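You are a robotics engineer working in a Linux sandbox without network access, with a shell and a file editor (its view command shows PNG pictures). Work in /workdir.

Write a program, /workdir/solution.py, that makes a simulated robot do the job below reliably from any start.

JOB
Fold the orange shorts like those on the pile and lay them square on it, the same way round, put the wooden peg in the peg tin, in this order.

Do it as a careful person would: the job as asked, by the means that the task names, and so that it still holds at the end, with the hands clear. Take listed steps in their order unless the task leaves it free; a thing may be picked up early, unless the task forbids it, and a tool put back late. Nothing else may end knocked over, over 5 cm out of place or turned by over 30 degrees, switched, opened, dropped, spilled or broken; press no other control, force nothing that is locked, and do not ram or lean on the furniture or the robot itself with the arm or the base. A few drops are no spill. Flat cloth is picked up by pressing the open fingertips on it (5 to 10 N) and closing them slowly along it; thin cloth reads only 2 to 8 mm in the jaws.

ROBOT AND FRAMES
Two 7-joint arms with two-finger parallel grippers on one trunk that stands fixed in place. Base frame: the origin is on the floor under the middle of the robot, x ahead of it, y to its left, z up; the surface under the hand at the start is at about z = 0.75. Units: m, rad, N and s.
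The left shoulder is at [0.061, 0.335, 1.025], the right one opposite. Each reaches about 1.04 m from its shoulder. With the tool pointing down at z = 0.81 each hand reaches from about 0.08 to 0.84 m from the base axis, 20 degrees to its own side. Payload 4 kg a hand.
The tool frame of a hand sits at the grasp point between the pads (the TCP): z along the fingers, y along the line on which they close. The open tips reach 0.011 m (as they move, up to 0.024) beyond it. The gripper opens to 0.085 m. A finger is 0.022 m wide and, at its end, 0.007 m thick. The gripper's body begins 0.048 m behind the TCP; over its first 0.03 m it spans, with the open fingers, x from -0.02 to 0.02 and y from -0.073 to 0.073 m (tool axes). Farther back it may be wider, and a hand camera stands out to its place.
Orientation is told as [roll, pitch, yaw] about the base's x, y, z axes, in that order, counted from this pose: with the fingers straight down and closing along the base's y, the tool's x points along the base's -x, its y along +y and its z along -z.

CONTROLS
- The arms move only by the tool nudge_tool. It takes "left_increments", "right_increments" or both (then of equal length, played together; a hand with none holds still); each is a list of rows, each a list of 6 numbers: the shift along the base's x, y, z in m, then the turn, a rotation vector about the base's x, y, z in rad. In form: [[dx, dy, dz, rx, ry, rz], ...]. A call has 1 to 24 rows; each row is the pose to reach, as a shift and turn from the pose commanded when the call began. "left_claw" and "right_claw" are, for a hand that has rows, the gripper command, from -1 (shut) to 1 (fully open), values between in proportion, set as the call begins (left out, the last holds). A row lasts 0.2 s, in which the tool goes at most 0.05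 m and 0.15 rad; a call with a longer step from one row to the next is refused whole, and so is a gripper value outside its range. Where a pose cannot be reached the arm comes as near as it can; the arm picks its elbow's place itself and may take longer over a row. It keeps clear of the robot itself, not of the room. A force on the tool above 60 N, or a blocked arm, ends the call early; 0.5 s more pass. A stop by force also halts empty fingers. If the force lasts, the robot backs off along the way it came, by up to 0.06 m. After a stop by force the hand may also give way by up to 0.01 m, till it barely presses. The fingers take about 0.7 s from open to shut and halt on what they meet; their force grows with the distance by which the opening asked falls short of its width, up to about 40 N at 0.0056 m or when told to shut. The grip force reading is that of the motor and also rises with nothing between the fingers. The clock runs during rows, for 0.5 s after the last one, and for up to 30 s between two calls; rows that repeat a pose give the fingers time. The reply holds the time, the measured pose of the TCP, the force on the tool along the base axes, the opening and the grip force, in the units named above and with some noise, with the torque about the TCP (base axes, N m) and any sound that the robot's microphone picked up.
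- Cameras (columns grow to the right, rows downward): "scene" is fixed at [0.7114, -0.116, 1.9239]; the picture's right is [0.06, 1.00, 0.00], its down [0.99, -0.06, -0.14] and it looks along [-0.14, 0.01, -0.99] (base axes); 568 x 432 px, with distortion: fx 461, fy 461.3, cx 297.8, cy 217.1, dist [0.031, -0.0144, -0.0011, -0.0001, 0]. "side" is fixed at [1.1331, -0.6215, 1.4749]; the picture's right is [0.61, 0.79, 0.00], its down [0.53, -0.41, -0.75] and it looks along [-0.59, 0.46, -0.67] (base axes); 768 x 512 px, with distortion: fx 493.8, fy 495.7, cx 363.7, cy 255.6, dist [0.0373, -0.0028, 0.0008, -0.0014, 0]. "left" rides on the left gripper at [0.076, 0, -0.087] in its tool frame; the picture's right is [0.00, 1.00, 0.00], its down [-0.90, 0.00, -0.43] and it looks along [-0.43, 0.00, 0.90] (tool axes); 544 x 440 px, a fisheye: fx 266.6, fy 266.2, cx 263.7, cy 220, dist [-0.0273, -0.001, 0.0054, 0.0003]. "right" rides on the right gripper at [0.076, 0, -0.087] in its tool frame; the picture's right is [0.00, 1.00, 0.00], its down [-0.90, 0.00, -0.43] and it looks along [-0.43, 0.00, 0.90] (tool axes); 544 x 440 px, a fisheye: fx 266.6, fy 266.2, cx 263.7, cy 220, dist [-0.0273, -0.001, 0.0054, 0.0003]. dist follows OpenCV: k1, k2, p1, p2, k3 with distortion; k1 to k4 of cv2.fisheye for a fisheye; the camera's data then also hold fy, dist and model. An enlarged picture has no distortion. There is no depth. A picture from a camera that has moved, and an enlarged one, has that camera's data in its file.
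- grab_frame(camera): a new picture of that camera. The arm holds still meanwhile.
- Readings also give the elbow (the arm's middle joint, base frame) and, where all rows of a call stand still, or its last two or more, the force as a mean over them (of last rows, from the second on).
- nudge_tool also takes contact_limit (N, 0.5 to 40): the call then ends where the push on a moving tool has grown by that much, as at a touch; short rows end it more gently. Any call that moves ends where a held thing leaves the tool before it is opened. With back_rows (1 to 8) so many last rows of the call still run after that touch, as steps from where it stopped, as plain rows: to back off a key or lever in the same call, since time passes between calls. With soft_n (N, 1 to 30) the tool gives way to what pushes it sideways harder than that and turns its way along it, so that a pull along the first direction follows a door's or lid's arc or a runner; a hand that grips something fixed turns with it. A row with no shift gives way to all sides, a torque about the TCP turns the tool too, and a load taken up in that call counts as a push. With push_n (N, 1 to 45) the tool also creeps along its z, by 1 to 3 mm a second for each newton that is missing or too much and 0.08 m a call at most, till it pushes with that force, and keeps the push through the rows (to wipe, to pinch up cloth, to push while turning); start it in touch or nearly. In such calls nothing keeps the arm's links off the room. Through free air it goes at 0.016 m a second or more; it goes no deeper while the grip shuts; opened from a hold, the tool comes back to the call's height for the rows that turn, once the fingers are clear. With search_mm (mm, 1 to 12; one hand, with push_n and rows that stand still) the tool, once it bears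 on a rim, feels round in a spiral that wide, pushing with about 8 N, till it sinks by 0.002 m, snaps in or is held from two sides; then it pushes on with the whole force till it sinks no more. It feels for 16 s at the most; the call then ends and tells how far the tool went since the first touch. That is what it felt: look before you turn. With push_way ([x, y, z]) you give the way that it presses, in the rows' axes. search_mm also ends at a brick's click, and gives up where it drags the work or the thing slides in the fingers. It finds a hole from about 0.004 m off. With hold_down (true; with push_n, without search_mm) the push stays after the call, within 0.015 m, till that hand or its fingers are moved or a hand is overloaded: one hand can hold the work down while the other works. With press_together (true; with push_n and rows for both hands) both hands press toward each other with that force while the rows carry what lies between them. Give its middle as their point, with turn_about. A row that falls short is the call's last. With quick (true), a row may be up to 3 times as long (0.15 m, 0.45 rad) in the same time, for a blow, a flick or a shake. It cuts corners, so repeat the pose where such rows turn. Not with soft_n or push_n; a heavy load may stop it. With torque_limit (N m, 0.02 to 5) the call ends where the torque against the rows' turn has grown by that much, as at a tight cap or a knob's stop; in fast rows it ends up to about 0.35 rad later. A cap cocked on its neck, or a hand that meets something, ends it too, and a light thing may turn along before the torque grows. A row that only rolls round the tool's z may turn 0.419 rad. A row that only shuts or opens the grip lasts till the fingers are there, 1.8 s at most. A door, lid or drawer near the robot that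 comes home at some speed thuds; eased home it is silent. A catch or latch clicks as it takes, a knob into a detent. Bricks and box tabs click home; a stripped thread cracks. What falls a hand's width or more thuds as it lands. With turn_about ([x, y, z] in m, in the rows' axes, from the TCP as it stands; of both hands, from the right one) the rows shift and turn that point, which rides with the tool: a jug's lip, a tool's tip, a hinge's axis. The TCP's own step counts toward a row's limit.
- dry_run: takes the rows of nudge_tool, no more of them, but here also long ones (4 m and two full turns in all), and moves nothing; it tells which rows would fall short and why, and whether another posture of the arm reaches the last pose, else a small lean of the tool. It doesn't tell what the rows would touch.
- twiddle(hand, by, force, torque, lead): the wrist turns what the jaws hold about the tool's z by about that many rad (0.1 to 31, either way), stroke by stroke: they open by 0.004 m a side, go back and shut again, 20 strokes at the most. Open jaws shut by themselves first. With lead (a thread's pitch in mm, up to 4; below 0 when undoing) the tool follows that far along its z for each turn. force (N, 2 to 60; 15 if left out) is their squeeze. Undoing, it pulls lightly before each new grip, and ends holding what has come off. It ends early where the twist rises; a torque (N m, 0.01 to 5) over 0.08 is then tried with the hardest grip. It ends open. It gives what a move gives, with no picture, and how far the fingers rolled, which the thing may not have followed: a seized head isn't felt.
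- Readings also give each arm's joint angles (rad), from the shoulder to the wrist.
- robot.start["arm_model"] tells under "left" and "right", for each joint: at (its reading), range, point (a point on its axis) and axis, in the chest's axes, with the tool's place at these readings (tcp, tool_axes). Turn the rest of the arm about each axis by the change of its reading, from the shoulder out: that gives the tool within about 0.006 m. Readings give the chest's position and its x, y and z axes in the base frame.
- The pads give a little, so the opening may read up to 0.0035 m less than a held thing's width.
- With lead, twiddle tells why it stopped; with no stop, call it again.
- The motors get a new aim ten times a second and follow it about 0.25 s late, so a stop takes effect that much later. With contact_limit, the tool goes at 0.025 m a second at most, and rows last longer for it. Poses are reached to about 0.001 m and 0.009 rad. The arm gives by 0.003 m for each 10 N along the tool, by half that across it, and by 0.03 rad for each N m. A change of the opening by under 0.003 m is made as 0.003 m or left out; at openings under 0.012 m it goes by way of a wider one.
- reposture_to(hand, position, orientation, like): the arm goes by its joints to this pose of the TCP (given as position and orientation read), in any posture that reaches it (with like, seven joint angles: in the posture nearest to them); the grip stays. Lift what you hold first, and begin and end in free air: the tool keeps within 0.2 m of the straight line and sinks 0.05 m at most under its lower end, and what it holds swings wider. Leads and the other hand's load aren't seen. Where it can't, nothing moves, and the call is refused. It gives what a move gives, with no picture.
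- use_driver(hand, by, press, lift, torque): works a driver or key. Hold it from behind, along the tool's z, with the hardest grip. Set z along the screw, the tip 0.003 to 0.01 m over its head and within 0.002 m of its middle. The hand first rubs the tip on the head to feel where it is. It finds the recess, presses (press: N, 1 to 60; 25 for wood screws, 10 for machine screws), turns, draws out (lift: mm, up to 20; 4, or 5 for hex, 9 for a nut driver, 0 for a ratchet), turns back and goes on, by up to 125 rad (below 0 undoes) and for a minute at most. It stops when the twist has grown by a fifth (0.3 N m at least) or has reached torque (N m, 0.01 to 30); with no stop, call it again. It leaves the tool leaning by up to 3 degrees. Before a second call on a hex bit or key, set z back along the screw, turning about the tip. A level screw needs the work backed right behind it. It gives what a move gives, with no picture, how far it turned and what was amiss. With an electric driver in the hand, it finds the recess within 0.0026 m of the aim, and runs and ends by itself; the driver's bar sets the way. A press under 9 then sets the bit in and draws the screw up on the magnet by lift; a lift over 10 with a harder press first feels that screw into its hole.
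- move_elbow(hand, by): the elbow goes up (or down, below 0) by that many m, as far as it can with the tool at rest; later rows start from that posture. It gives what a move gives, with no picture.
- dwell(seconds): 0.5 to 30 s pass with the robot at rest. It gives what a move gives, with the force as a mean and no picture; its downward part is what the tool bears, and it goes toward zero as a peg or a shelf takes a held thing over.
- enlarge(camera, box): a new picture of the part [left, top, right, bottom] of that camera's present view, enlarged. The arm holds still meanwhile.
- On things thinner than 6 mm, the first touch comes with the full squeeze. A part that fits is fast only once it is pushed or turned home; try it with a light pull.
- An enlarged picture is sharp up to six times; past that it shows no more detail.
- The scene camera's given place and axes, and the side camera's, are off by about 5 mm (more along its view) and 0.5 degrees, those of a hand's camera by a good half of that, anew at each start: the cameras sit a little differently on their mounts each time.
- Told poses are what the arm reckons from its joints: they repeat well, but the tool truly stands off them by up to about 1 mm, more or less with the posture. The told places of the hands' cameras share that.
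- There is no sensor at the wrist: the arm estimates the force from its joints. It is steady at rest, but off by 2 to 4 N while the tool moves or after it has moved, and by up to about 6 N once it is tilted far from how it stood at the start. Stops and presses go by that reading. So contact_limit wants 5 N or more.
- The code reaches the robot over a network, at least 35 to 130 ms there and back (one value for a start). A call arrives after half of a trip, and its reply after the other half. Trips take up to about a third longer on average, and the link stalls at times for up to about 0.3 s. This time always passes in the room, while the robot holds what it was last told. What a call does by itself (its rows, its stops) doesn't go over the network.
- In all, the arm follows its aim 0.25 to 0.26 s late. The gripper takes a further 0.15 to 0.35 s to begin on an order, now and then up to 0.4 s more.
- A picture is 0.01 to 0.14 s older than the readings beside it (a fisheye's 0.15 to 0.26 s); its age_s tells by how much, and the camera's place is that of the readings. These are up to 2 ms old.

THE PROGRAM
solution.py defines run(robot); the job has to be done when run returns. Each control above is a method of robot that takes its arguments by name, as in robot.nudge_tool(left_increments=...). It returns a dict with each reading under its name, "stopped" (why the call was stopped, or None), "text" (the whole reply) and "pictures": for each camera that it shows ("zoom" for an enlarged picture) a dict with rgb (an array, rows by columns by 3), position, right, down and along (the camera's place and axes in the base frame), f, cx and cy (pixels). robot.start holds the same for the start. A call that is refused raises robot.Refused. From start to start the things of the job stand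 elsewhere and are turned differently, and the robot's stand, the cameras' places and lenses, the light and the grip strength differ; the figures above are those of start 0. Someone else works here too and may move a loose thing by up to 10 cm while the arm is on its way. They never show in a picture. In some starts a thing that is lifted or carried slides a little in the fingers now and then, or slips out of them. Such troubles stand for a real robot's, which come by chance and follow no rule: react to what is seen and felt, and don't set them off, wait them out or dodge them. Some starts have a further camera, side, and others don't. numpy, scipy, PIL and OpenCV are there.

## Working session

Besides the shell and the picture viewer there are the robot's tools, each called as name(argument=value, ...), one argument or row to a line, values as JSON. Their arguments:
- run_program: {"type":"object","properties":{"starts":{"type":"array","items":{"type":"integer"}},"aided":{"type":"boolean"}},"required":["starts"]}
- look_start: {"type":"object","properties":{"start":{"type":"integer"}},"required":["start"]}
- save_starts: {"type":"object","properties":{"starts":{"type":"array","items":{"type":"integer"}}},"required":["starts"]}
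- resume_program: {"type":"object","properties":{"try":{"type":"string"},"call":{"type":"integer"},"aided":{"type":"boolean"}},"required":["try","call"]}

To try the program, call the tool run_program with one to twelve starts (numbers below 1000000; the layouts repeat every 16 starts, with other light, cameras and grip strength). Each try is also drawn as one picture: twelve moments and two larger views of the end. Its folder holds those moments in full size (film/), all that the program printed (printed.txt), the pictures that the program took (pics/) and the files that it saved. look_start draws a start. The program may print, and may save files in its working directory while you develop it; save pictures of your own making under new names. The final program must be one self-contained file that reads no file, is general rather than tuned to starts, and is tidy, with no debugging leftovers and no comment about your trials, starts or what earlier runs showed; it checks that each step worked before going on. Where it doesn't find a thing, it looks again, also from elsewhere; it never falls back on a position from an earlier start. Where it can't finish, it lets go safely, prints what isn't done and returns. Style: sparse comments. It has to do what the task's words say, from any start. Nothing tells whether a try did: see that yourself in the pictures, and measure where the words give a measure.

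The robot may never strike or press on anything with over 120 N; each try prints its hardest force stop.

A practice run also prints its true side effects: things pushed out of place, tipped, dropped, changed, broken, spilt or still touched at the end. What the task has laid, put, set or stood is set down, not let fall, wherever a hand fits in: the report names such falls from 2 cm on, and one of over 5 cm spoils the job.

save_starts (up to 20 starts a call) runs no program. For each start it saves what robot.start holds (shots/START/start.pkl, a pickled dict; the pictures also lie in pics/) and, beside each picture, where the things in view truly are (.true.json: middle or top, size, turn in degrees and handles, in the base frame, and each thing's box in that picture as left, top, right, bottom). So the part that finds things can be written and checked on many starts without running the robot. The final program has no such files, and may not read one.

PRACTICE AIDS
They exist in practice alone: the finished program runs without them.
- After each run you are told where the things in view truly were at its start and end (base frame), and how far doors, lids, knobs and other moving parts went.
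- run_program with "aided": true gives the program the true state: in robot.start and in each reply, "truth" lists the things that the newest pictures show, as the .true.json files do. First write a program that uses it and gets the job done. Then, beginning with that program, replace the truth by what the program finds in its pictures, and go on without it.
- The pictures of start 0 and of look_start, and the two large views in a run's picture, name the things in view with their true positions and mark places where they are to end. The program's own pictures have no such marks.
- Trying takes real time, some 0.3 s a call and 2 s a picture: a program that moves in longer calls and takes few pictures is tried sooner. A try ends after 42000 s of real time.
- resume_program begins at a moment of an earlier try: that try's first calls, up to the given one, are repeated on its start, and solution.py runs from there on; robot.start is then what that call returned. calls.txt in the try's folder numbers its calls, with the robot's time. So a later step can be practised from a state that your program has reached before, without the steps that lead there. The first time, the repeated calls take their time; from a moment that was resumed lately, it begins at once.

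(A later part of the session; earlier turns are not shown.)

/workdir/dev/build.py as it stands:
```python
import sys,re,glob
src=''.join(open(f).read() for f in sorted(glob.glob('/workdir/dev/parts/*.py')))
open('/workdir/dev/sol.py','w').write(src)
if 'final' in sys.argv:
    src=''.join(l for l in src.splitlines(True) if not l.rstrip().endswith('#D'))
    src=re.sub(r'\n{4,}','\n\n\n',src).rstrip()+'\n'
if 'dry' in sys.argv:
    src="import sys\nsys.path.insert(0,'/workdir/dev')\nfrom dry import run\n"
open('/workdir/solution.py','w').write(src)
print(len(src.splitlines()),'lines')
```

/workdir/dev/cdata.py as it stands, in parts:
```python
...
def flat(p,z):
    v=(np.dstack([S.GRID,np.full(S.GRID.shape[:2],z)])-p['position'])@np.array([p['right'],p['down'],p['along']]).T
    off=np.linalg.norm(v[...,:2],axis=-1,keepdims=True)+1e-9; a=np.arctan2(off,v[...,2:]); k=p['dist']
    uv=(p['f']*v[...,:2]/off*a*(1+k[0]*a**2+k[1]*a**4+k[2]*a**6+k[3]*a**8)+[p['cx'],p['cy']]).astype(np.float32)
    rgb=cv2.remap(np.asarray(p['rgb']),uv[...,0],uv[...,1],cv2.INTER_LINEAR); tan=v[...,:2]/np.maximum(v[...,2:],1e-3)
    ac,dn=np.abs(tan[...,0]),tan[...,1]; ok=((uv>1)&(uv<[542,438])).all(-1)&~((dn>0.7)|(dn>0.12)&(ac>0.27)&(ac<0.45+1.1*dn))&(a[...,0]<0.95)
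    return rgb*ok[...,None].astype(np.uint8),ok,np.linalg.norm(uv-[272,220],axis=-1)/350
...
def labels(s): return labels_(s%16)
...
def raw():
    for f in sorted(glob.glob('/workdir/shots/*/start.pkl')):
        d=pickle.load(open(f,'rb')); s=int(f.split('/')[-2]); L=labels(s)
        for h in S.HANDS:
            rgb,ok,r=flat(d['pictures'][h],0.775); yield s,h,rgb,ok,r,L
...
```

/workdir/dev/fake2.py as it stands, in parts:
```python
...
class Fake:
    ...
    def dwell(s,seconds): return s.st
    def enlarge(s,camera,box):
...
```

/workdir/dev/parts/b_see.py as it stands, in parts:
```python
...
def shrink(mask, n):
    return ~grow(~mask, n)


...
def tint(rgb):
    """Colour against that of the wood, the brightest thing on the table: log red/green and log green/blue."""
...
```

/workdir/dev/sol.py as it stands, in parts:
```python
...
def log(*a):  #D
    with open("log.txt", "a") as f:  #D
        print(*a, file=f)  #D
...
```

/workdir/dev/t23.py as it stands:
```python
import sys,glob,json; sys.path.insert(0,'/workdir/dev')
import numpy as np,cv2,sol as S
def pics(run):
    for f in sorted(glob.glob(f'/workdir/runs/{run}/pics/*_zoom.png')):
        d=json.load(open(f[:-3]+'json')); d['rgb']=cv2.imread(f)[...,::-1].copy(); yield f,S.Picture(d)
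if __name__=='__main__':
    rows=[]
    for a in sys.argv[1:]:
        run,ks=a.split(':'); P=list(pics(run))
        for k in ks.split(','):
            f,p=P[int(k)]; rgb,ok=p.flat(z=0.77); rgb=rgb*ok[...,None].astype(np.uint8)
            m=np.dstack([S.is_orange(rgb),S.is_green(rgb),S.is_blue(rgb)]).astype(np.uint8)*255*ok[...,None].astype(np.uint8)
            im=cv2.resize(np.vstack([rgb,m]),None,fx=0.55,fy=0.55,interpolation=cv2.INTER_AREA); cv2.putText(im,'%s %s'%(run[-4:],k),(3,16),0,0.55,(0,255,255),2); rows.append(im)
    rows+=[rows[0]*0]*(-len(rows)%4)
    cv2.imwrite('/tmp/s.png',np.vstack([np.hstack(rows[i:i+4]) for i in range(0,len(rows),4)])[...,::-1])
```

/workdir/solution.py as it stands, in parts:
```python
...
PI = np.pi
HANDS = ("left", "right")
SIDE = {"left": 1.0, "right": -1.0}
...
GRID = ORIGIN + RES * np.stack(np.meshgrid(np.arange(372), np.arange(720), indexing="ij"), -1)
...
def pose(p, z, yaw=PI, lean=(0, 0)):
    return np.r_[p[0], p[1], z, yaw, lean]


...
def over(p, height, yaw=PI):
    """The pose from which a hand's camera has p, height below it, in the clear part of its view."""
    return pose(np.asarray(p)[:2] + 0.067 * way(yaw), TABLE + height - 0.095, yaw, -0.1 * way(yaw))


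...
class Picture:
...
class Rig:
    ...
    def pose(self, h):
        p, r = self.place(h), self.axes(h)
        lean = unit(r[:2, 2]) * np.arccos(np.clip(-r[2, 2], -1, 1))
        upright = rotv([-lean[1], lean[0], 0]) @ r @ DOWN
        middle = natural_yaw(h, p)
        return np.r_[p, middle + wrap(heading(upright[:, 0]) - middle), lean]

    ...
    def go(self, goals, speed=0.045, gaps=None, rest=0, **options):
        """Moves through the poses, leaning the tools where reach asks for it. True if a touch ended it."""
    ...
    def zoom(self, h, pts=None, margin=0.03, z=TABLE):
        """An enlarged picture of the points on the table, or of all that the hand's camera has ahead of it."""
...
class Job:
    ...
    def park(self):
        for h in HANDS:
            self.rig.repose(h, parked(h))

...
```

View /tmp/s.png

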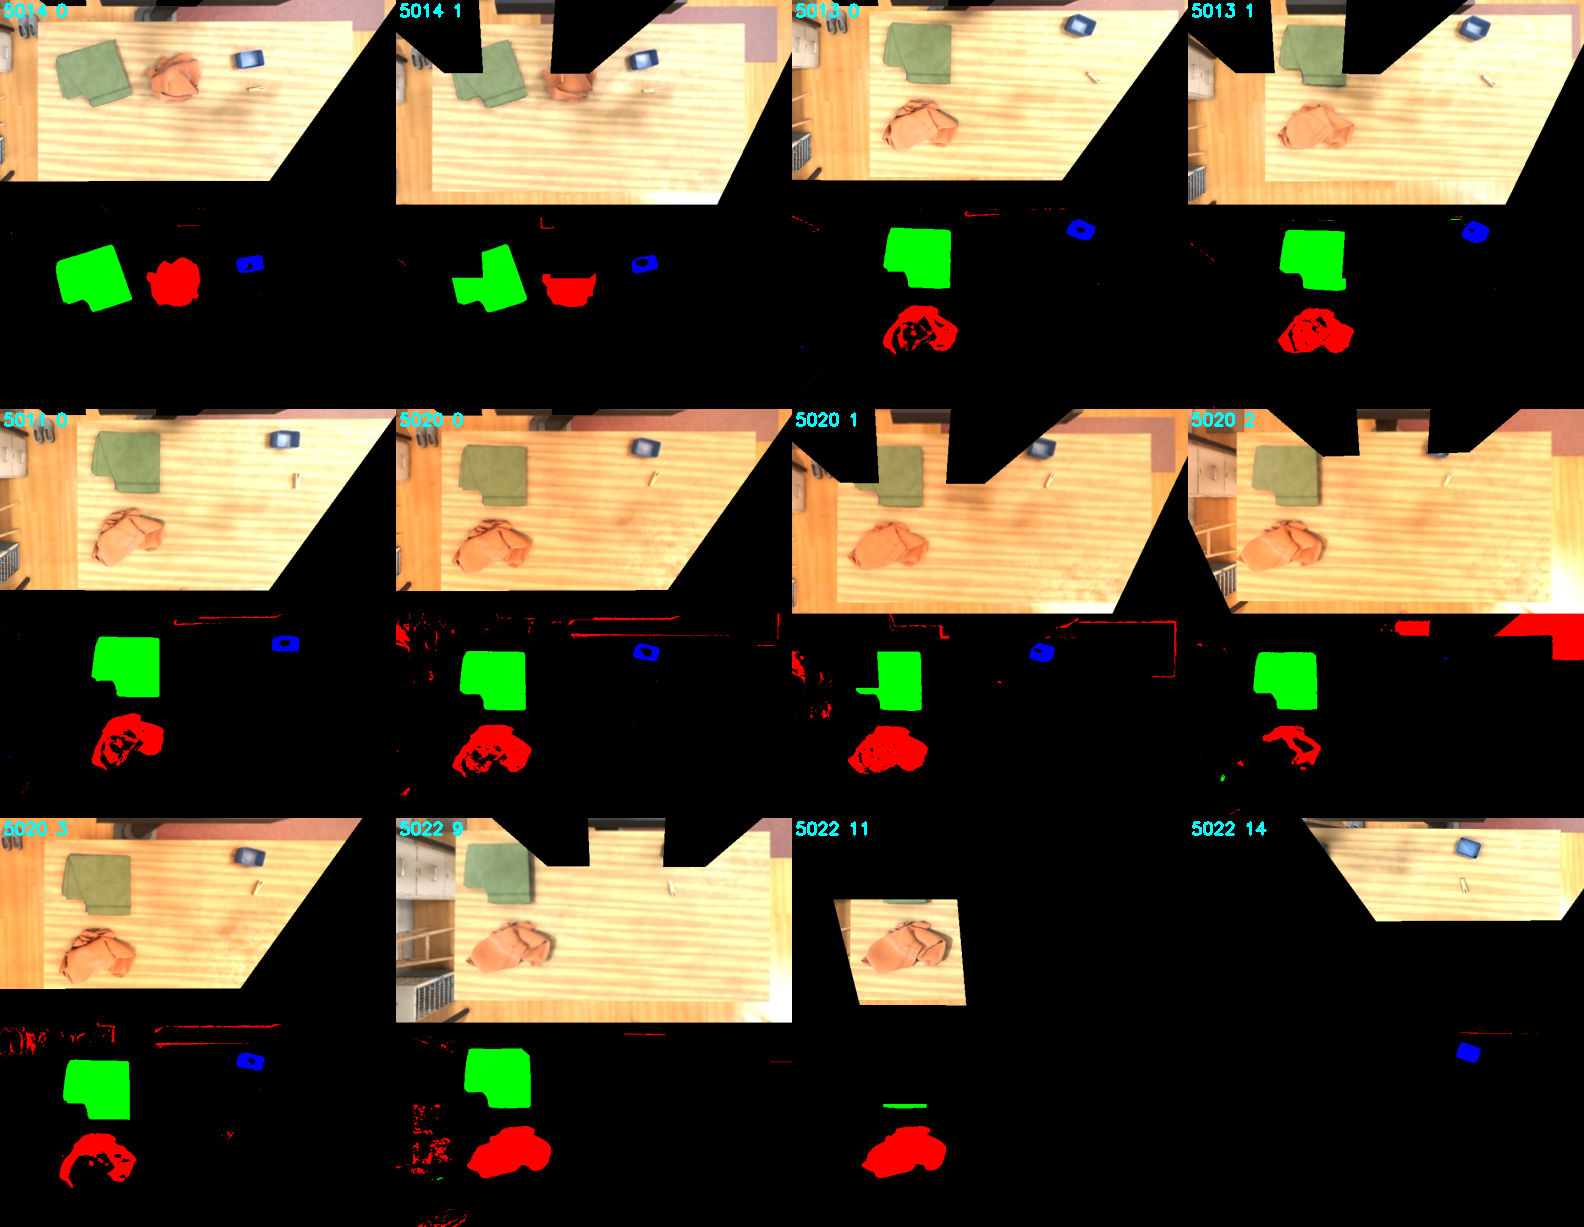

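```bash
cd /workdir && cat > dev/t25.py <<'EOF'
import sys,glob; sys.path.insert(0,'/workdir/dev')
import numpy as np,cv2,sol as S
from cdata import raw,labels
from t23 import pics
np.set_printoptions(linewidth=220,suppress=True,precision=2)
def show(n,rgb,ok,L):
    t,o,g,b=L; ok=S.shrink(ok,3); rg,gb=S.tint(rgb); l=np.log(cv2.GaussianBlur(rgb.astype(np.float32),(0,0),0.6)+4); RG,GB=l[...,0]-l[...,1],l[...,1]-l[...,2]
    u=t&ok&(rgb[...,0]<248); c=t&ok&(rgb[...,0]>251); oc=o&ok&(rgb[...,0]>251)
    if oc.sum()<300: return
    P=lambda v,m,q:np.percentile(v[m],q) if m.sum() else np.nan*np.array(q)
    print(n,'ref %.2f %.2f'%((RG-rg)[0,0],(GB-gb)[0,0]),'unclipped wood',u.sum(),P(RG,u,50).round(2),P(GB,u,50).round(2),'| clipped wood G',P(rgb[...,1],c,[1,10,50,80]),'rg',P(rg,c,[90,99]),'gb',P(gb,c,[10,90]),'| orange G',P(rgb[...,1],oc,[50,95]),'rg',P(rg,oc,[5,50]),'gb',P(gb,oc,[5,50]))
for s,h,rgb,ok,r,L in raw(): show('%d%s'%(s,h[0]),rgb,ok,L)
for run in sorted(glob.glob('/workdir/runs/021_start*')):
    s=int(run.split('start')[1]); L=labels(s)
    for k,(f,p) in enumerate(pics(run.split('/')[-1])): show('%d.%d'%(s,k),*p.flat(z=0.775),L)
EOF
python3 dev/t25.py
```

```text
0l ref 0.22 0.40 unclipped wood 31118 0.23 0.41 | clipped wood G [208. 212. 218. 223.] rg [-0.05 -0.03] gb [-0.07 -0.01] | orange G [189. 200.] rg [0.02 0.07] gb [-0.18 -0.15]
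11r ref 0.22 0.32 unclipped wood 8687 0.23 0.33 | clipped wood G [204. 209. 223. 233.] rg [-0.03 -0.01] gb [-0.1  -0.01] | orange G [173. 193.] rg [0.05 0.16] gb [-0.16 -0.06]
2l ref 0.23 0.37 unclipped wood 28888 0.24 0.38 | clipped wood G [201. 207. 216. 222.] rg [-0.03 -0.01] gb [-0.05 -0.01] | orange G [185. 208.] rg [-0.03  0.08] gb [-0.17 -0.09]
5000l ref 0.26 0.43 unclipped wood 2373 0.25 0.41 | clipped wood G [198. 205. 220. 231.] rg [-0.05 -0.02] gb [-0.1  -0.03] | orange G [162. 177.] rg [0.1  0.18] gb [-0.02  0.06]
5000r ref 0.23 0.37 unclipped wood 274 0.12 0.29 | clipped wood G [207. 223. 244. 254.] rg [-0.1  -0.03] gb [-0.16  0.  ] | orange G [175. 181.] rg [0.11 0.14] gb [0.04 0.07]
5001r ref 0.22 0.37 unclipped wood 1513 0.23 0.41 | clipped wood G [201. 209. 227. 241.] rg [-0.03  0.01] gb [-0.07  0.03] | orange G [163. 167.] rg [0.19 0.22] gb [0.08 0.1 ]
5002r ref 0.19 0.29 unclipped wood 3381 0.2 0.31 | clipped wood G [211.37 219.   236.   248.  ] rg [-0.05 -0.01] gb [-0.1  -0.01] | orange G [169. 174.] rg [0.19 0.21] gb [0.03 0.05]
5006l ref 0.22 0.36 unclipped wood 25524 0.23 0.38 | clipped wood G [203. 208. 217. 224.] rg [-0.03 -0.01] gb [-0.05 -0.  ] | orange G [184. 198.] rg [0.03 0.1 ] gb [-0.16 -0.1 ]
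5014r ref 0.20 0.28 unclipped wood 49 0.18 0.29 | clipped wood G [221. 241. 255. 255.] rg [-0.15 -0.07] gb [-0.23  0.01] | orange G [176. 200.] rg [0.04 0.16] gb [0.04 0.09]
5018r ref 0.19 0.32 unclipped wood 18207 0.19 0.34 | clipped wood G [214. 217. 225. 231.] rg [-0.03 -0.02] gb [-0.05  0.01] | orange G [163. 166.] rg [0.24 0.25] gb [0.06 0.07]
5022l ref 0.18 0.34 unclipped wood 34 0.15 0.33 | clipped wood G [238. 254. 255. 255.] rg [-0.18 -0.12] gb [-0.26 -0.03] | orange G [221. 254.] rg [-0.18 -0.05] gb [-0.17 -0.07]
5024l ref 0.27 0.42 unclipped wood 14944 0.27 0.43 | clipped wood G [191. 196. 208. 217.] rg [-0.02  0.01] gb [-0.03  0.03] | orange G [184. 201.] rg [-0.03  0.05] gb [-0.17 -0.11]
5025r ref 0.18 0.36 unclipped wood 4204 0.18 0.38 | clipped wood G [211. 217. 234. 246.] rg [-0.03  0.  ] gb [-0.04  0.02] | orange G [165. 169.] rg [0.23 0.25] gb [0.09 0.11]
5028l ref 0.20 0.33 unclipped wood 563 0.2 0.34 | clipped wood G [206. 214. 233. 244.] rg [-0.04 -0.  ] gb [-0.06  0.01] | orange G [167. 176.] rg [0.16 0.21] gb [0.04 0.07]
5031r ref 0.19 0.30 unclipped wood 5131 0.16 0.26 | clipped wood G [210. 219. 241. 253.] rg [-0.05 -0.01] gb [-0.08  0.02] | orange G [162.  176.8] rg [0.17 0.25] gb [0.04 0.12]
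5034l ref 0.29 0.42 unclipped wood 15935 0.3 0.42 | clipped wood G [193. 198. 209. 225.] rg [-0.05 -0.03] gb [-0.1  -0.02] | orange G [156. 172.] rg [0.1  0.19] gb [-0.05  0.03]
5034r ref 0.25 0.38 unclipped wood 345 0.27 0.39 | clipped wood G [200. 212. 234. 250.] rg [-0.08 -0.02] gb [-0.07  0.02] | orange G [173. 190.] rg [0.04 0.13] gb [0.02 0.07]
5037l ref 0.27 0.43 unclipped wood 9219 0.28 0.44 | clipped wood G [190. 196. 210. 220.] rg [-0.02  0.  ] gb [-0.05  0.01] | orange G [177. 190.] rg [0.02 0.09] gb [-0.17 -0.11]
5043l ref 0.23 0.31 unclipped wood 7571 0.25 0.33 | clipped wood G [198. 203. 219. 233.] rg [-0.01  0.01] gb [-0.04  0.02] | orange G [200.5 218. ] rg [-0.08  0.01] gb [-0.17 -0.11]
5051l ref 0.26 0.39 unclipped wood 2562 0.26 0.39 | clipped wood G [196. 203. 224. 239.] rg [-0.04 -0.01] gb [-0.1  -0.03] | orange G [186. 197.] rg [-0.    0.05] gb [-0.18 -0.13]
5059l ref 0.23 0.35 unclipped wood 22841 0.23 0.36 | clipped wood G [202. 205. 213. 219.] rg [-0.02 -0.01] gb [-0.04  0.02] | orange G [182.   189.95] rg [0.07 0.1 ] gb [-0.16 -0.13]
9r ref 0.22 0.35 unclipped wood 3245 0.22 0.35 | clipped wood G [202. 209. 225. 236.] rg [-0.03  0.  ] gb [-0.05  0.02] | orange G [169. 178.] rg [0.13 0.19] gb [0.03 0.07]
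5000.0 ref 0.23 0.39 unclipped wood 4283 0.23 0.38 | clipped wood G [204. 212. 232. 245.] rg [-0.06 -0.02] gb [-0.1  -0.02] | orange G [157. 163.] rg [0.2  0.24] gb [0.06 0.08]
5011.0 ref 0.24 0.39 unclipped wood 584 0.25 0.41 | clipped wood G [188. 210. 241. 254.] rg [-0.06  0.06] gb [-0.15 -0.  ] | orange G [189. 197.] rg [0.01 0.05] gb [-0.09 -0.01]
5013.0 ref 0.23 0.37 unclipped wood 593 0.24 0.39 | clipped wood G [190. 213. 243. 254.] rg [-0.06  0.06] gb [-0.13  0.02] | orange G [192. 199.] rg [0.01 0.05] gb [-0.08 -0.  ]
5013.1 ref 0.23 0.36 unclipped wood 3158 0.23 0.37 | clipped wood G [192.14 215.   245.   254.  ] rg [-0.07  0.04] gb [-0.17 -0.  ] | orange G [180. 187.] rg [0.08 0.11] gb [0.04 0.05]
5014.0 ref 0.21 0.31 unclipped wood 4064 0.21 0.3 | clipped wood G [207. 216. 243. 254.] rg [-0.06 -0.02] gb [-0.12 -0.01] | orange G [171. 187.] rg [0.1  0.18] gb [-0.04  0.06]
5020.0 ref 0.32 0.46 unclipped wood 725 0.39 0.51 | clipped wood G [172. 185. 207. 224.] rg [-0.01  0.06] gb [-0.05  0.04] | orange G [166. 180.] rg [0.02 0.11] gb [-0.07  0.05]
5020.1 ref 0.35 0.49 unclipped wood 4346 0.4 0.54 | clipped wood G [172. 184. 207. 221.] rg [-0.03  0.03] gb [-0.07  0.02] | orange G [158. 164.] rg [0.08 0.12] gb [0.03 0.07]
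5020.2 ref 0.28 0.29 unclipped wood 278 0.4 0.53 | clipped wood G [175. 191. 212. 228.] rg [0.   0.08] gb [0.14 0.22] | orange G [174. 192.] rg [0.  0.1] gb [0.07 0.18]
5020.3 ref 0.33 0.47 unclipped wood 161 0.39 0.49 | clipped wood G [177. 193. 217. 233.] rg [-0.06  0.02] gb [-0.07  0.02] | orange G [173. 191.] rg [-0.05  0.05] gb [-0.09  0.03]
5022.0 ref 0.25 0.39 unclipped wood 11196 0.24 0.38 | clipped wood G [199. 205. 222. 236.] rg [-0.04 -0.01] gb [-0.09 -0.02] | orange G [171. 180.] rg [0.1  0.14] gb [-0.08  0.02]
5022.3 ref 0.19 0.34 unclipped wood 229 0.18 0.32 | clipped wood G [214. 222. 245. 254.] rg [-0.06 -0.02] gb [-0.06  0.02] | orange G [195. 220.] rg [-0.04  0.08] gb [-0.15 -0.05]
5022.9 ref 0.18 0.34 unclipped wood 982 0.18 0.35 | clipped wood G [209. 217. 238. 250.] rg [-0.02  0.01] gb [-0.04  0.01] | orange G [181. 193.] rg [0.09 0.16] gb [-0.07  0.  ]
5022.11 ref 0.19 0.32 unclipped wood 30 0.19 0.32 | clipped wood G [205. 210. 229. 243.] rg [-0.    0.01] gb [-0.02  0.04] | orange G [176. 187.] rg [0.11 0.17] gb [-0.06  0.03]
5028.3 ref 0.21 0.35 unclipped wood 20891 0.21 0.36 | clipped wood G [203. 208. 220. 229.] rg [-0.02  0.  ] gb [-0.02  0.01] | orange G [158. 162.] rg [0.24 0.26] gb [0.05 0.08]
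5043.0 ref 0.24 0.32 unclipped wood 38503 0.24 0.32 | clipped wood G [185. 204. 211. 217.] rg [-0.03  0.08] gb [-0.04  0.01] | orange G [161. 169.] rg [0.17 0.21] gb [-0.07  0.03]
```

```bash
cd /workdir && python3 dev/build.py && cat >> solution.py <<'EOF'


def run(robot):
    job = Job(robot)
    rig = job.rig
    def shot(tag, h, spot):
        p = rig.zoom(h, spot, 0.3)
        rgb, ok = p.flat()
        m = ok & (np.abs(GRID[..., 1] - spot[1] - 0.22) < 0.04) & (np.abs(GRID[..., 0] - spot[0] - 0.1) < 0.15)
        print(tag, h, "t%.0f" % rig.last["clock"], np.percentile(rgb[m], 70, axis=0))
    job.park()
    s = np.array([0.47, -0.35])
    rig.go({"right": over(s, 0.55)})
    for k in range(3):
        shot("first", "right", s)
    for k in range(3):
        rig.last = robot.dwell(seconds=3)
        shot("dwell", "right", s)
    for tag, p, h, yaw in (("low", s, 0.42, PI), ("far", s + [0.15, 0], 0.5, PI), ("near", s - [0.15, 0.1], 0.5, PI), ("turn", s, 0.5, PI - 1.4), ("turn2", s, 0.5, PI + 1.4), ("back", s, 0.55, PI)):
        rig.go({"right": over(p, h, yaw)})
        shot(tag, "right", s)
        shot(tag, "right", s)
EOF
```

```text
1284 lines
```

run_program(
  starts=[5013,5011,5020,5014],
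  aided=true,
)

```text
start 5013: the program ran to its end; ended at 44 s after 30 calls; force stops 0; side effects: none; picture: runs/022_start5013/film.png
truly, at the start (base frame, m): orange walking shorts middle [0.757, -0.33, 0.778], its own corners (two of the hem, then the upper outer ends) [[0.79, -0.357, 0.751], [0.794, -0.264, 0.751], [0.81, -0.252, 0.794], [0.816, -0.381, 0.76]], the middle of its top edge [0.776, -0.249, 0.801], 22% lying open; wooden peg middle [0.541, 0.503, 0.755], turned -130.0 degrees; peg tin top [0.299, 0.424, 0.754], turned -113.0 degrees; folded shorts middle [0.428, -0.333, 0.774], turned -91.0 degrees; peg tin middle [0.299, 0.424, 0.765], turned -113.0 degrees; folded shorts middle [0.409, -0.345, 0.758], turned -94.0 degrees
truly, at the end (base frame, m): orange walking shorts middle [0.757, -0.33, 0.778], its own corners (two of the hem, then the upper outer ends) [[0.79, -0.357, 0.751], [0.794, -0.264, 0.751], [0.81, -0.252, 0.794], [0.816, -0.381, 0.76]], the middle of its top edge [0.776, -0.249, 0.801], 22% lying open; wooden peg middle [0.541, 0.503, 0.755], turned -130.0 degrees; peg tin top [0.299, 0.424, 0.754], turned -113.0 degrees; peg tin middle [0.299, 0.424, 0.765], turned -113.0 degrees; folded shorts middle [0.428, -0.333, 0.774], turned -91.0 degrees; folded shorts middle [0.409, -0.345, 0.758], turned -94.0 degrees
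first right t16 [254. 204. 139.]
first right t16 [255. 220. 150.]
first right t16 [249. 199. 135.]
dwell right t20 [245. 195. 132.]
dwell right t24 [247. 197. 134.]
dwell right t27 [245. 195. 132.]
low right t28 [245. 195. 132.]
low right t28 [247. 197. 133.]
far right t30 [227. 178. 120.]
far right t30 [232. 182. 122.]
near right t32 [250. 199. 134.]
near right t32 [255. 211. 142.]
turn right t35 [235. 186. 126.]
turn right t35 [238. 189. 128.]
turn2 right t41 [252. 201. 136.]
turn2 right t41 [247. 197. 133.]
back right t44 [254. 208. 141.]
back right t44 [246. 196. 133.]

start 5011: the program ran to its end; ended at 45 s after 30 calls; force stops 0; side effects: none; picture: runs/022_start5011/film.png
truly, at the start (base frame, m): orange walking shorts middle [0.755, -0.339, 0.778], its own corners (two of the hem, then the upper outer ends) [[0.794, -0.356, 0.751], [0.775, -0.265, 0.751], [0.787, -0.25, 0.794], [0.825, -0.373, 0.76]], the middle of its top edge [0.753, -0.255, 0.801], 22% lying open; wooden peg middle [0.512, 0.465, 0.755], turned -6.0 degrees; peg tin top [0.322, 0.395, 0.754], turned -94.0 degrees; folded shorts middle [0.423, -0.332, 0.774], turned -90.0 degrees; folded shorts middle [0.404, -0.345, 0.758], turned -93.0 degrees; peg tin middle [0.322, 0.395, 0.765], turned -94.0 degrees
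truly, at the end (base frame, m): orange walking shorts middle [0.755, -0.339, 0.778], its own corners (two of the hem, then the upper outer ends) [[0.794, -0.356, 0.751], [0.775, -0.265, 0.751], [0.787, -0.25, 0.794], [0.825, -0.373, 0.76]], the middle of its top edge [0.753, -0.255, 0.801], 22% lying open; wooden peg middle [0.512, 0.465, 0.755], turned -6.0 degrees; peg tin top [0.322, 0.395, 0.754], turned -94.0 degrees; peg tin middle [0.322, 0.395, 0.765], turned -94.0 degrees; folded shorts middle [0.423, -0.332, 0.774], turned -90.0 degrees; folded shorts middle [0.404, -0.345, 0.758], turned -93.0 degrees
first right t16 [251. 199. 131.]
first right t16 [249. 197. 130.]
first right t16 [226. 178. 117.]
dwell right t20 [231. 182. 120.]
dwell right t23 [227. 180. 118.]
dwell right t27 [232.  183.6 121. ]
low right t28 [224. 177. 117.]
low right t28 [219. 173. 114.]
far right t30 [215. 167. 109.]
far right t30 [208. 161. 105.]
near right t33 [222. 176. 116.]
near right t33 [241. 191. 126.]
turn right t37 [242. 191. 126.]
turn right t37 [214. 169. 111.]
turn2 right t42 [225. 178. 117.]
turn2 right t42 [230. 182. 120.]
back right t45 [240. 190. 125.]
back right t45 [218. 172. 113.]

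start 5020: the program ran to its end; ended at 45 s after 30 calls; force stops 0; side effects: none; picture: runs/022_start5020/film.png
truly, at the start (base frame, m): orange walking shorts middle [0.797, -0.472, 0.778], its own corners (two of the hem, then the upper outer ends) [[0.832, -0.498, 0.751], [0.832, -0.405, 0.751], [0.847, -0.392, 0.794], [0.859, -0.52, 0.76]], the middle of its top edge [0.813, -0.39, 0.801], 22% lying open; wooden peg middle [0.495, 0.282, 0.755], turned -28.0 degrees; peg tin top [0.353, 0.233, 0.754], turned -104.0 degrees; folded shorts middle [0.483, -0.467, 0.774], turned -89.0 degrees; folded shorts middle [0.464, -0.481, 0.758], turned -92.0 degrees; peg tin middle [0.353, 0.233, 0.765], turned -104.0 degrees
truly, at the end (base frame, m): orange walking shorts middle [0.797, -0.472, 0.778], its own corners (two of the hem, then the upper outer ends) [[0.832, -0.498, 0.751], [0.832, -0.405, 0.751], [0.847, -0.392, 0.794], [0.859, -0.52, 0.76]], the middle of its top edge [0.813, -0.39, 0.801], 22% lying open; wooden peg middle [0.495, 0.282, 0.755], turned -28.0 degrees; peg tin top [0.353, 0.233, 0.754], turned -104.0 degrees; folded shorts middle [0.483, -0.467, 0.774], turned -89.0 degrees
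first right t15 [252. 171. 100.]
first right t15 [247. 168.  98.]
first right t15 [249. 169.  99.]
dwell right t19 [255. 178. 105.]
dwell right t23 [254. 179. 105.]
dwell right t26 [248. 168.  99.]
low right t28 [228. 154.  91.]
low right t28 [249. 169. 100.]
far right t29 [221. 148.  86.]
far right t29 [228. 153.  89.]
near right t32 [240. 163.  97.]
near right t32 [231. 157.  93.]
turn right t36 [246. 167.  98.]
turn right t36 [249. 169. 100.]
turn2 right t42 [244. 166.  97.]
turn2 right t42 [233. 157.  92.]
back right t45 [242. 164.  96.]
back right t45 [254. 174. 102.]

start 5014: the program ran to its end; ended at 45 s after 30 calls; force stops 0; side effects: none; picture: runs/022_start5014/film.png
truly, at the start (base frame, m): orange walking shorts middle [0.537, -0.124, 0.782], its own corners (two of the hem, then the upper outer ends) [[0.592, -0.144, 0.751], [0.575, -0.015, 0.751], [0.457, -0.003, 0.752], [0.441, -0.154, 0.753]], the middle of its top edge [0.512, -0.047, 0.752], 18% lying open; wooden peg middle [0.587, 0.269, 0.755], turned -84.0 degrees; peg tin top [0.45, 0.227, 0.754], turned -80.0 degrees; peg tin middle [0.45, 0.227, 0.765], turned -80.0 degrees
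truly, at the end (base frame, m): orange walking shorts middle [0.537, -0.124, 0.782], its own corners (two of the hem, then the upper outer ends) [[0.592, -0.144, 0.751], [0.575, -0.015, 0.751], [0.457, -0.003, 0.752], [0.441, -0.154, 0.753]], the middle of its top edge [0.512, -0.047, 0.752], 18% lying open; wooden peg middle [0.587, 0.269, 0.755], turned -84.0 degrees; peg tin top [0.45, 0.227, 0.754], turned -80.0 degrees
first right t15 [239.  159.6 119. ]
first right t15 [215. 144. 107.]
first right t15 [237. 159. 118.]
dwell right t19 [243. 163. 122.]
dwell right t23 [227. 151. 113.]
dwell right t26 [222. 148. 110.]
low right t28 [238. 166. 125.]
low right t28 [210. 146. 109.]
far right t29 [221. 142. 102.]
far right t29 [221. 142. 102.]
near right t32 [223. 157. 118.]
near right t32 [218.  154.  115.6]
turn right t36 [238. 163. 121.]
turn right t36 [233.  159.6 118. ]
turn2 right t42 [228. 152. 114.]
turn2 right t42 [237. 159. 119.]
back right t45 [230. 155. 115.]
back right t45 [222. 149. 111.]
```

```bash
cd /workdir && python3 dev/build.py && cat >> solution.py <<'EOF'


def run(robot):
    job = Job(robot)
    rig = job.rig
    job.park()
    for poses in ({"right": over((0.47, -0.35), 0.55)}, {h: pose((0.53, 0.14 * SIDE[h]), 1.26, PI, (0.27, 0)) for h in HANDS}):
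        rig.go(poses)
        for box in ([60, 0, 467, 300], [94, 20, 434, 280], [94, 60, 434, 240], [114, 40, 414, 240], [74, 90, 454, 200]):
            p = Picture(robot.enlarge(camera="right", box=box)["pictures"]["zoom"])
            print(box, p.f, p.rgb.shape, (p.rgb[..., 0] > 251).mean().round(2))
EOF
```

```text
1284 lines
```

run_program(
  starts=[5013,5020],
  aided=true,
)

```text
start 5013: the program ran to its end; ended at 20 s after 14 calls; force stops 0; side effects: none; picture: runs/023_start5013/film.png
truly, at the start (base frame, m): orange walking shorts middle [0.757, -0.33, 0.778], its own corners (two of the hem, then the upper outer ends) [[0.79, -0.357, 0.751], [0.794, -0.264, 0.751], [0.81, -0.252, 0.794], [0.816, -0.381, 0.76]], the middle of its top edge [0.776, -0.249, 0.801], 22% lying open; wooden peg middle [0.541, 0.503, 0.755], turned -130.0 degrees; peg tin top [0.299, 0.424, 0.754], turned -113.0 degrees; folded shorts middle [0.428, -0.333, 0.774], turned -91.0 degrees; peg tin middle [0.299, 0.424, 0.765], turned -113.0 degrees; folded shorts middle [0.409, -0.345, 0.758], turned -94.0 degrees
truly, at the end (base frame, m): orange walking shorts middle [0.757, -0.33, 0.778], its own corners (two of the hem, then the upper outer ends) [[0.79, -0.357, 0.751], [0.794, -0.264, 0.751], [0.81, -0.252, 0.794], [0.816, -0.381, 0.76]], the middle of its top edge [0.776, -0.249, 0.801], 22% lying open; wooden peg middle [0.541, 0.503, 0.755], turned -130.0 degrees; peg tin top [0.299, 0.424, 0.754], turned -113.0 degrees
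[60, 0, 467, 300] [126.8 126.8] (544, 544, 3) 0.42
[94, 20, 434, 280] [264.9 264.9] (544, 544, 3) 0.65
[94, 60, 434, 240] [300.4 300.4] (544, 544, 3) 0.33
[114, 40, 414, 240] [339.3 339.3] (544, 544, 3) 0.36
[74, 90, 454, 200] [272.1 272.1] (544, 544, 3) 0.31
[60, 0, 467, 300] [126.8 126.8] (544, 544, 3) 0.24
[94, 20, 434, 280] [264.9 264.9] (544, 544, 3) 0.69
[94, 60, 434, 240] [300.4 300.4] (544, 544, 3) 0.31
[114, 40, 414, 240] [339.3 339.3] (544, 544, 3) 0.63
[74, 90, 454, 200] [272.1 272.1] (544, 544, 3) 0.63

start 5020: the program ran to its end; ended at 20 s after 14 calls; force stops 0; side effects: none; picture: runs/023_start5020/film.png
truly, at the start (base frame, m): orange walking shorts middle [0.797, -0.472, 0.778], its own corners (two of the hem, then the upper outer ends) [[0.832, -0.498, 0.751], [0.832, -0.405, 0.751], [0.847, -0.392, 0.794], [0.859, -0.52, 0.76]], the middle of its top edge [0.813, -0.39, 0.801], 22% lying open; wooden peg middle [0.495, 0.282, 0.755], turned -28.0 degrees; peg tin top [0.353, 0.233, 0.754], turned -104.0 degrees; folded shorts middle [0.483, -0.467, 0.774], turned -89.0 degrees; folded shorts middle [0.464, -0.481, 0.758], turned -92.0 degrees; peg tin middle [0.353, 0.233, 0.765], turned -104.0 degrees
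truly, at the end (base frame, m): orange walking shorts middle [0.797, -0.472, 0.778], its own corners (two of the hem, then the upper outer ends) [[0.832, -0.498, 0.751], [0.832, -0.405, 0.751], [0.847, -0.392, 0.794], [0.859, -0.52, 0.76]], the middle of its top edge [0.813, -0.39, 0.801], 22% lying open; wooden peg middle [0.495, 0.282, 0.755], turned -28.0 degrees; peg tin top [0.353, 0.233, 0.754], turned -104.0 degrees
[60, 0, 467, 300] [126.8 126.8] (544, 544, 3) 0.43
[94, 20, 434, 280] [264.9 264.9] (544, 544, 3) 0.5
[94, 60, 434, 240] [300.4 300.4] (544, 544, 3) 0.42
[114, 40, 414, 240] [339.3 339.3] (544, 544, 3) 0.41
[74, 90, 454, 200] [272.1 272.1] (544, 544, 3) 0.34
[60, 0, 467, 300] [126.8 126.8] (544, 544, 3) 0.4
[94, 20, 434, 280] [264.9 264.9] (544, 544, 3) 0.64
[94, 60, 434, 240] [300.4 300.4] (544, 544, 3) 0.77
[114, 40, 414, 240] [339.3 339.3] (544, 544, 3) 0.75
[74, 90, 454, 200] [272.1 272.1] (544, 544, 3) 0.52
```

```bash
cd /workdir && python3 - <<'EOF'
import sys,glob; sys.path.insert(0,'dev')
from t23 import *
rows=[]
for run in sorted(glob.glob('runs/023_start*')):
    P=list(pics(run.split('/')[1])); ims=[]
    for f,p in P:
        rgb,ok=p.flat(); ims.append(cv2.resize(rgb*ok[...,None].astype(np.uint8),(340,176),interpolation=cv2.INTER_AREA))
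    rows+=[np.hstack(ims[:5]),np.hstack(ims[5:])]
rows.append(np.hstack([cv2.resize(p.rgb,(340,340)) for f,p in P[5:]]))
cv2.imwrite('/tmp/s.png',np.vstack(rows)[...,::-1])
EOF
```

```text
(no output)
```

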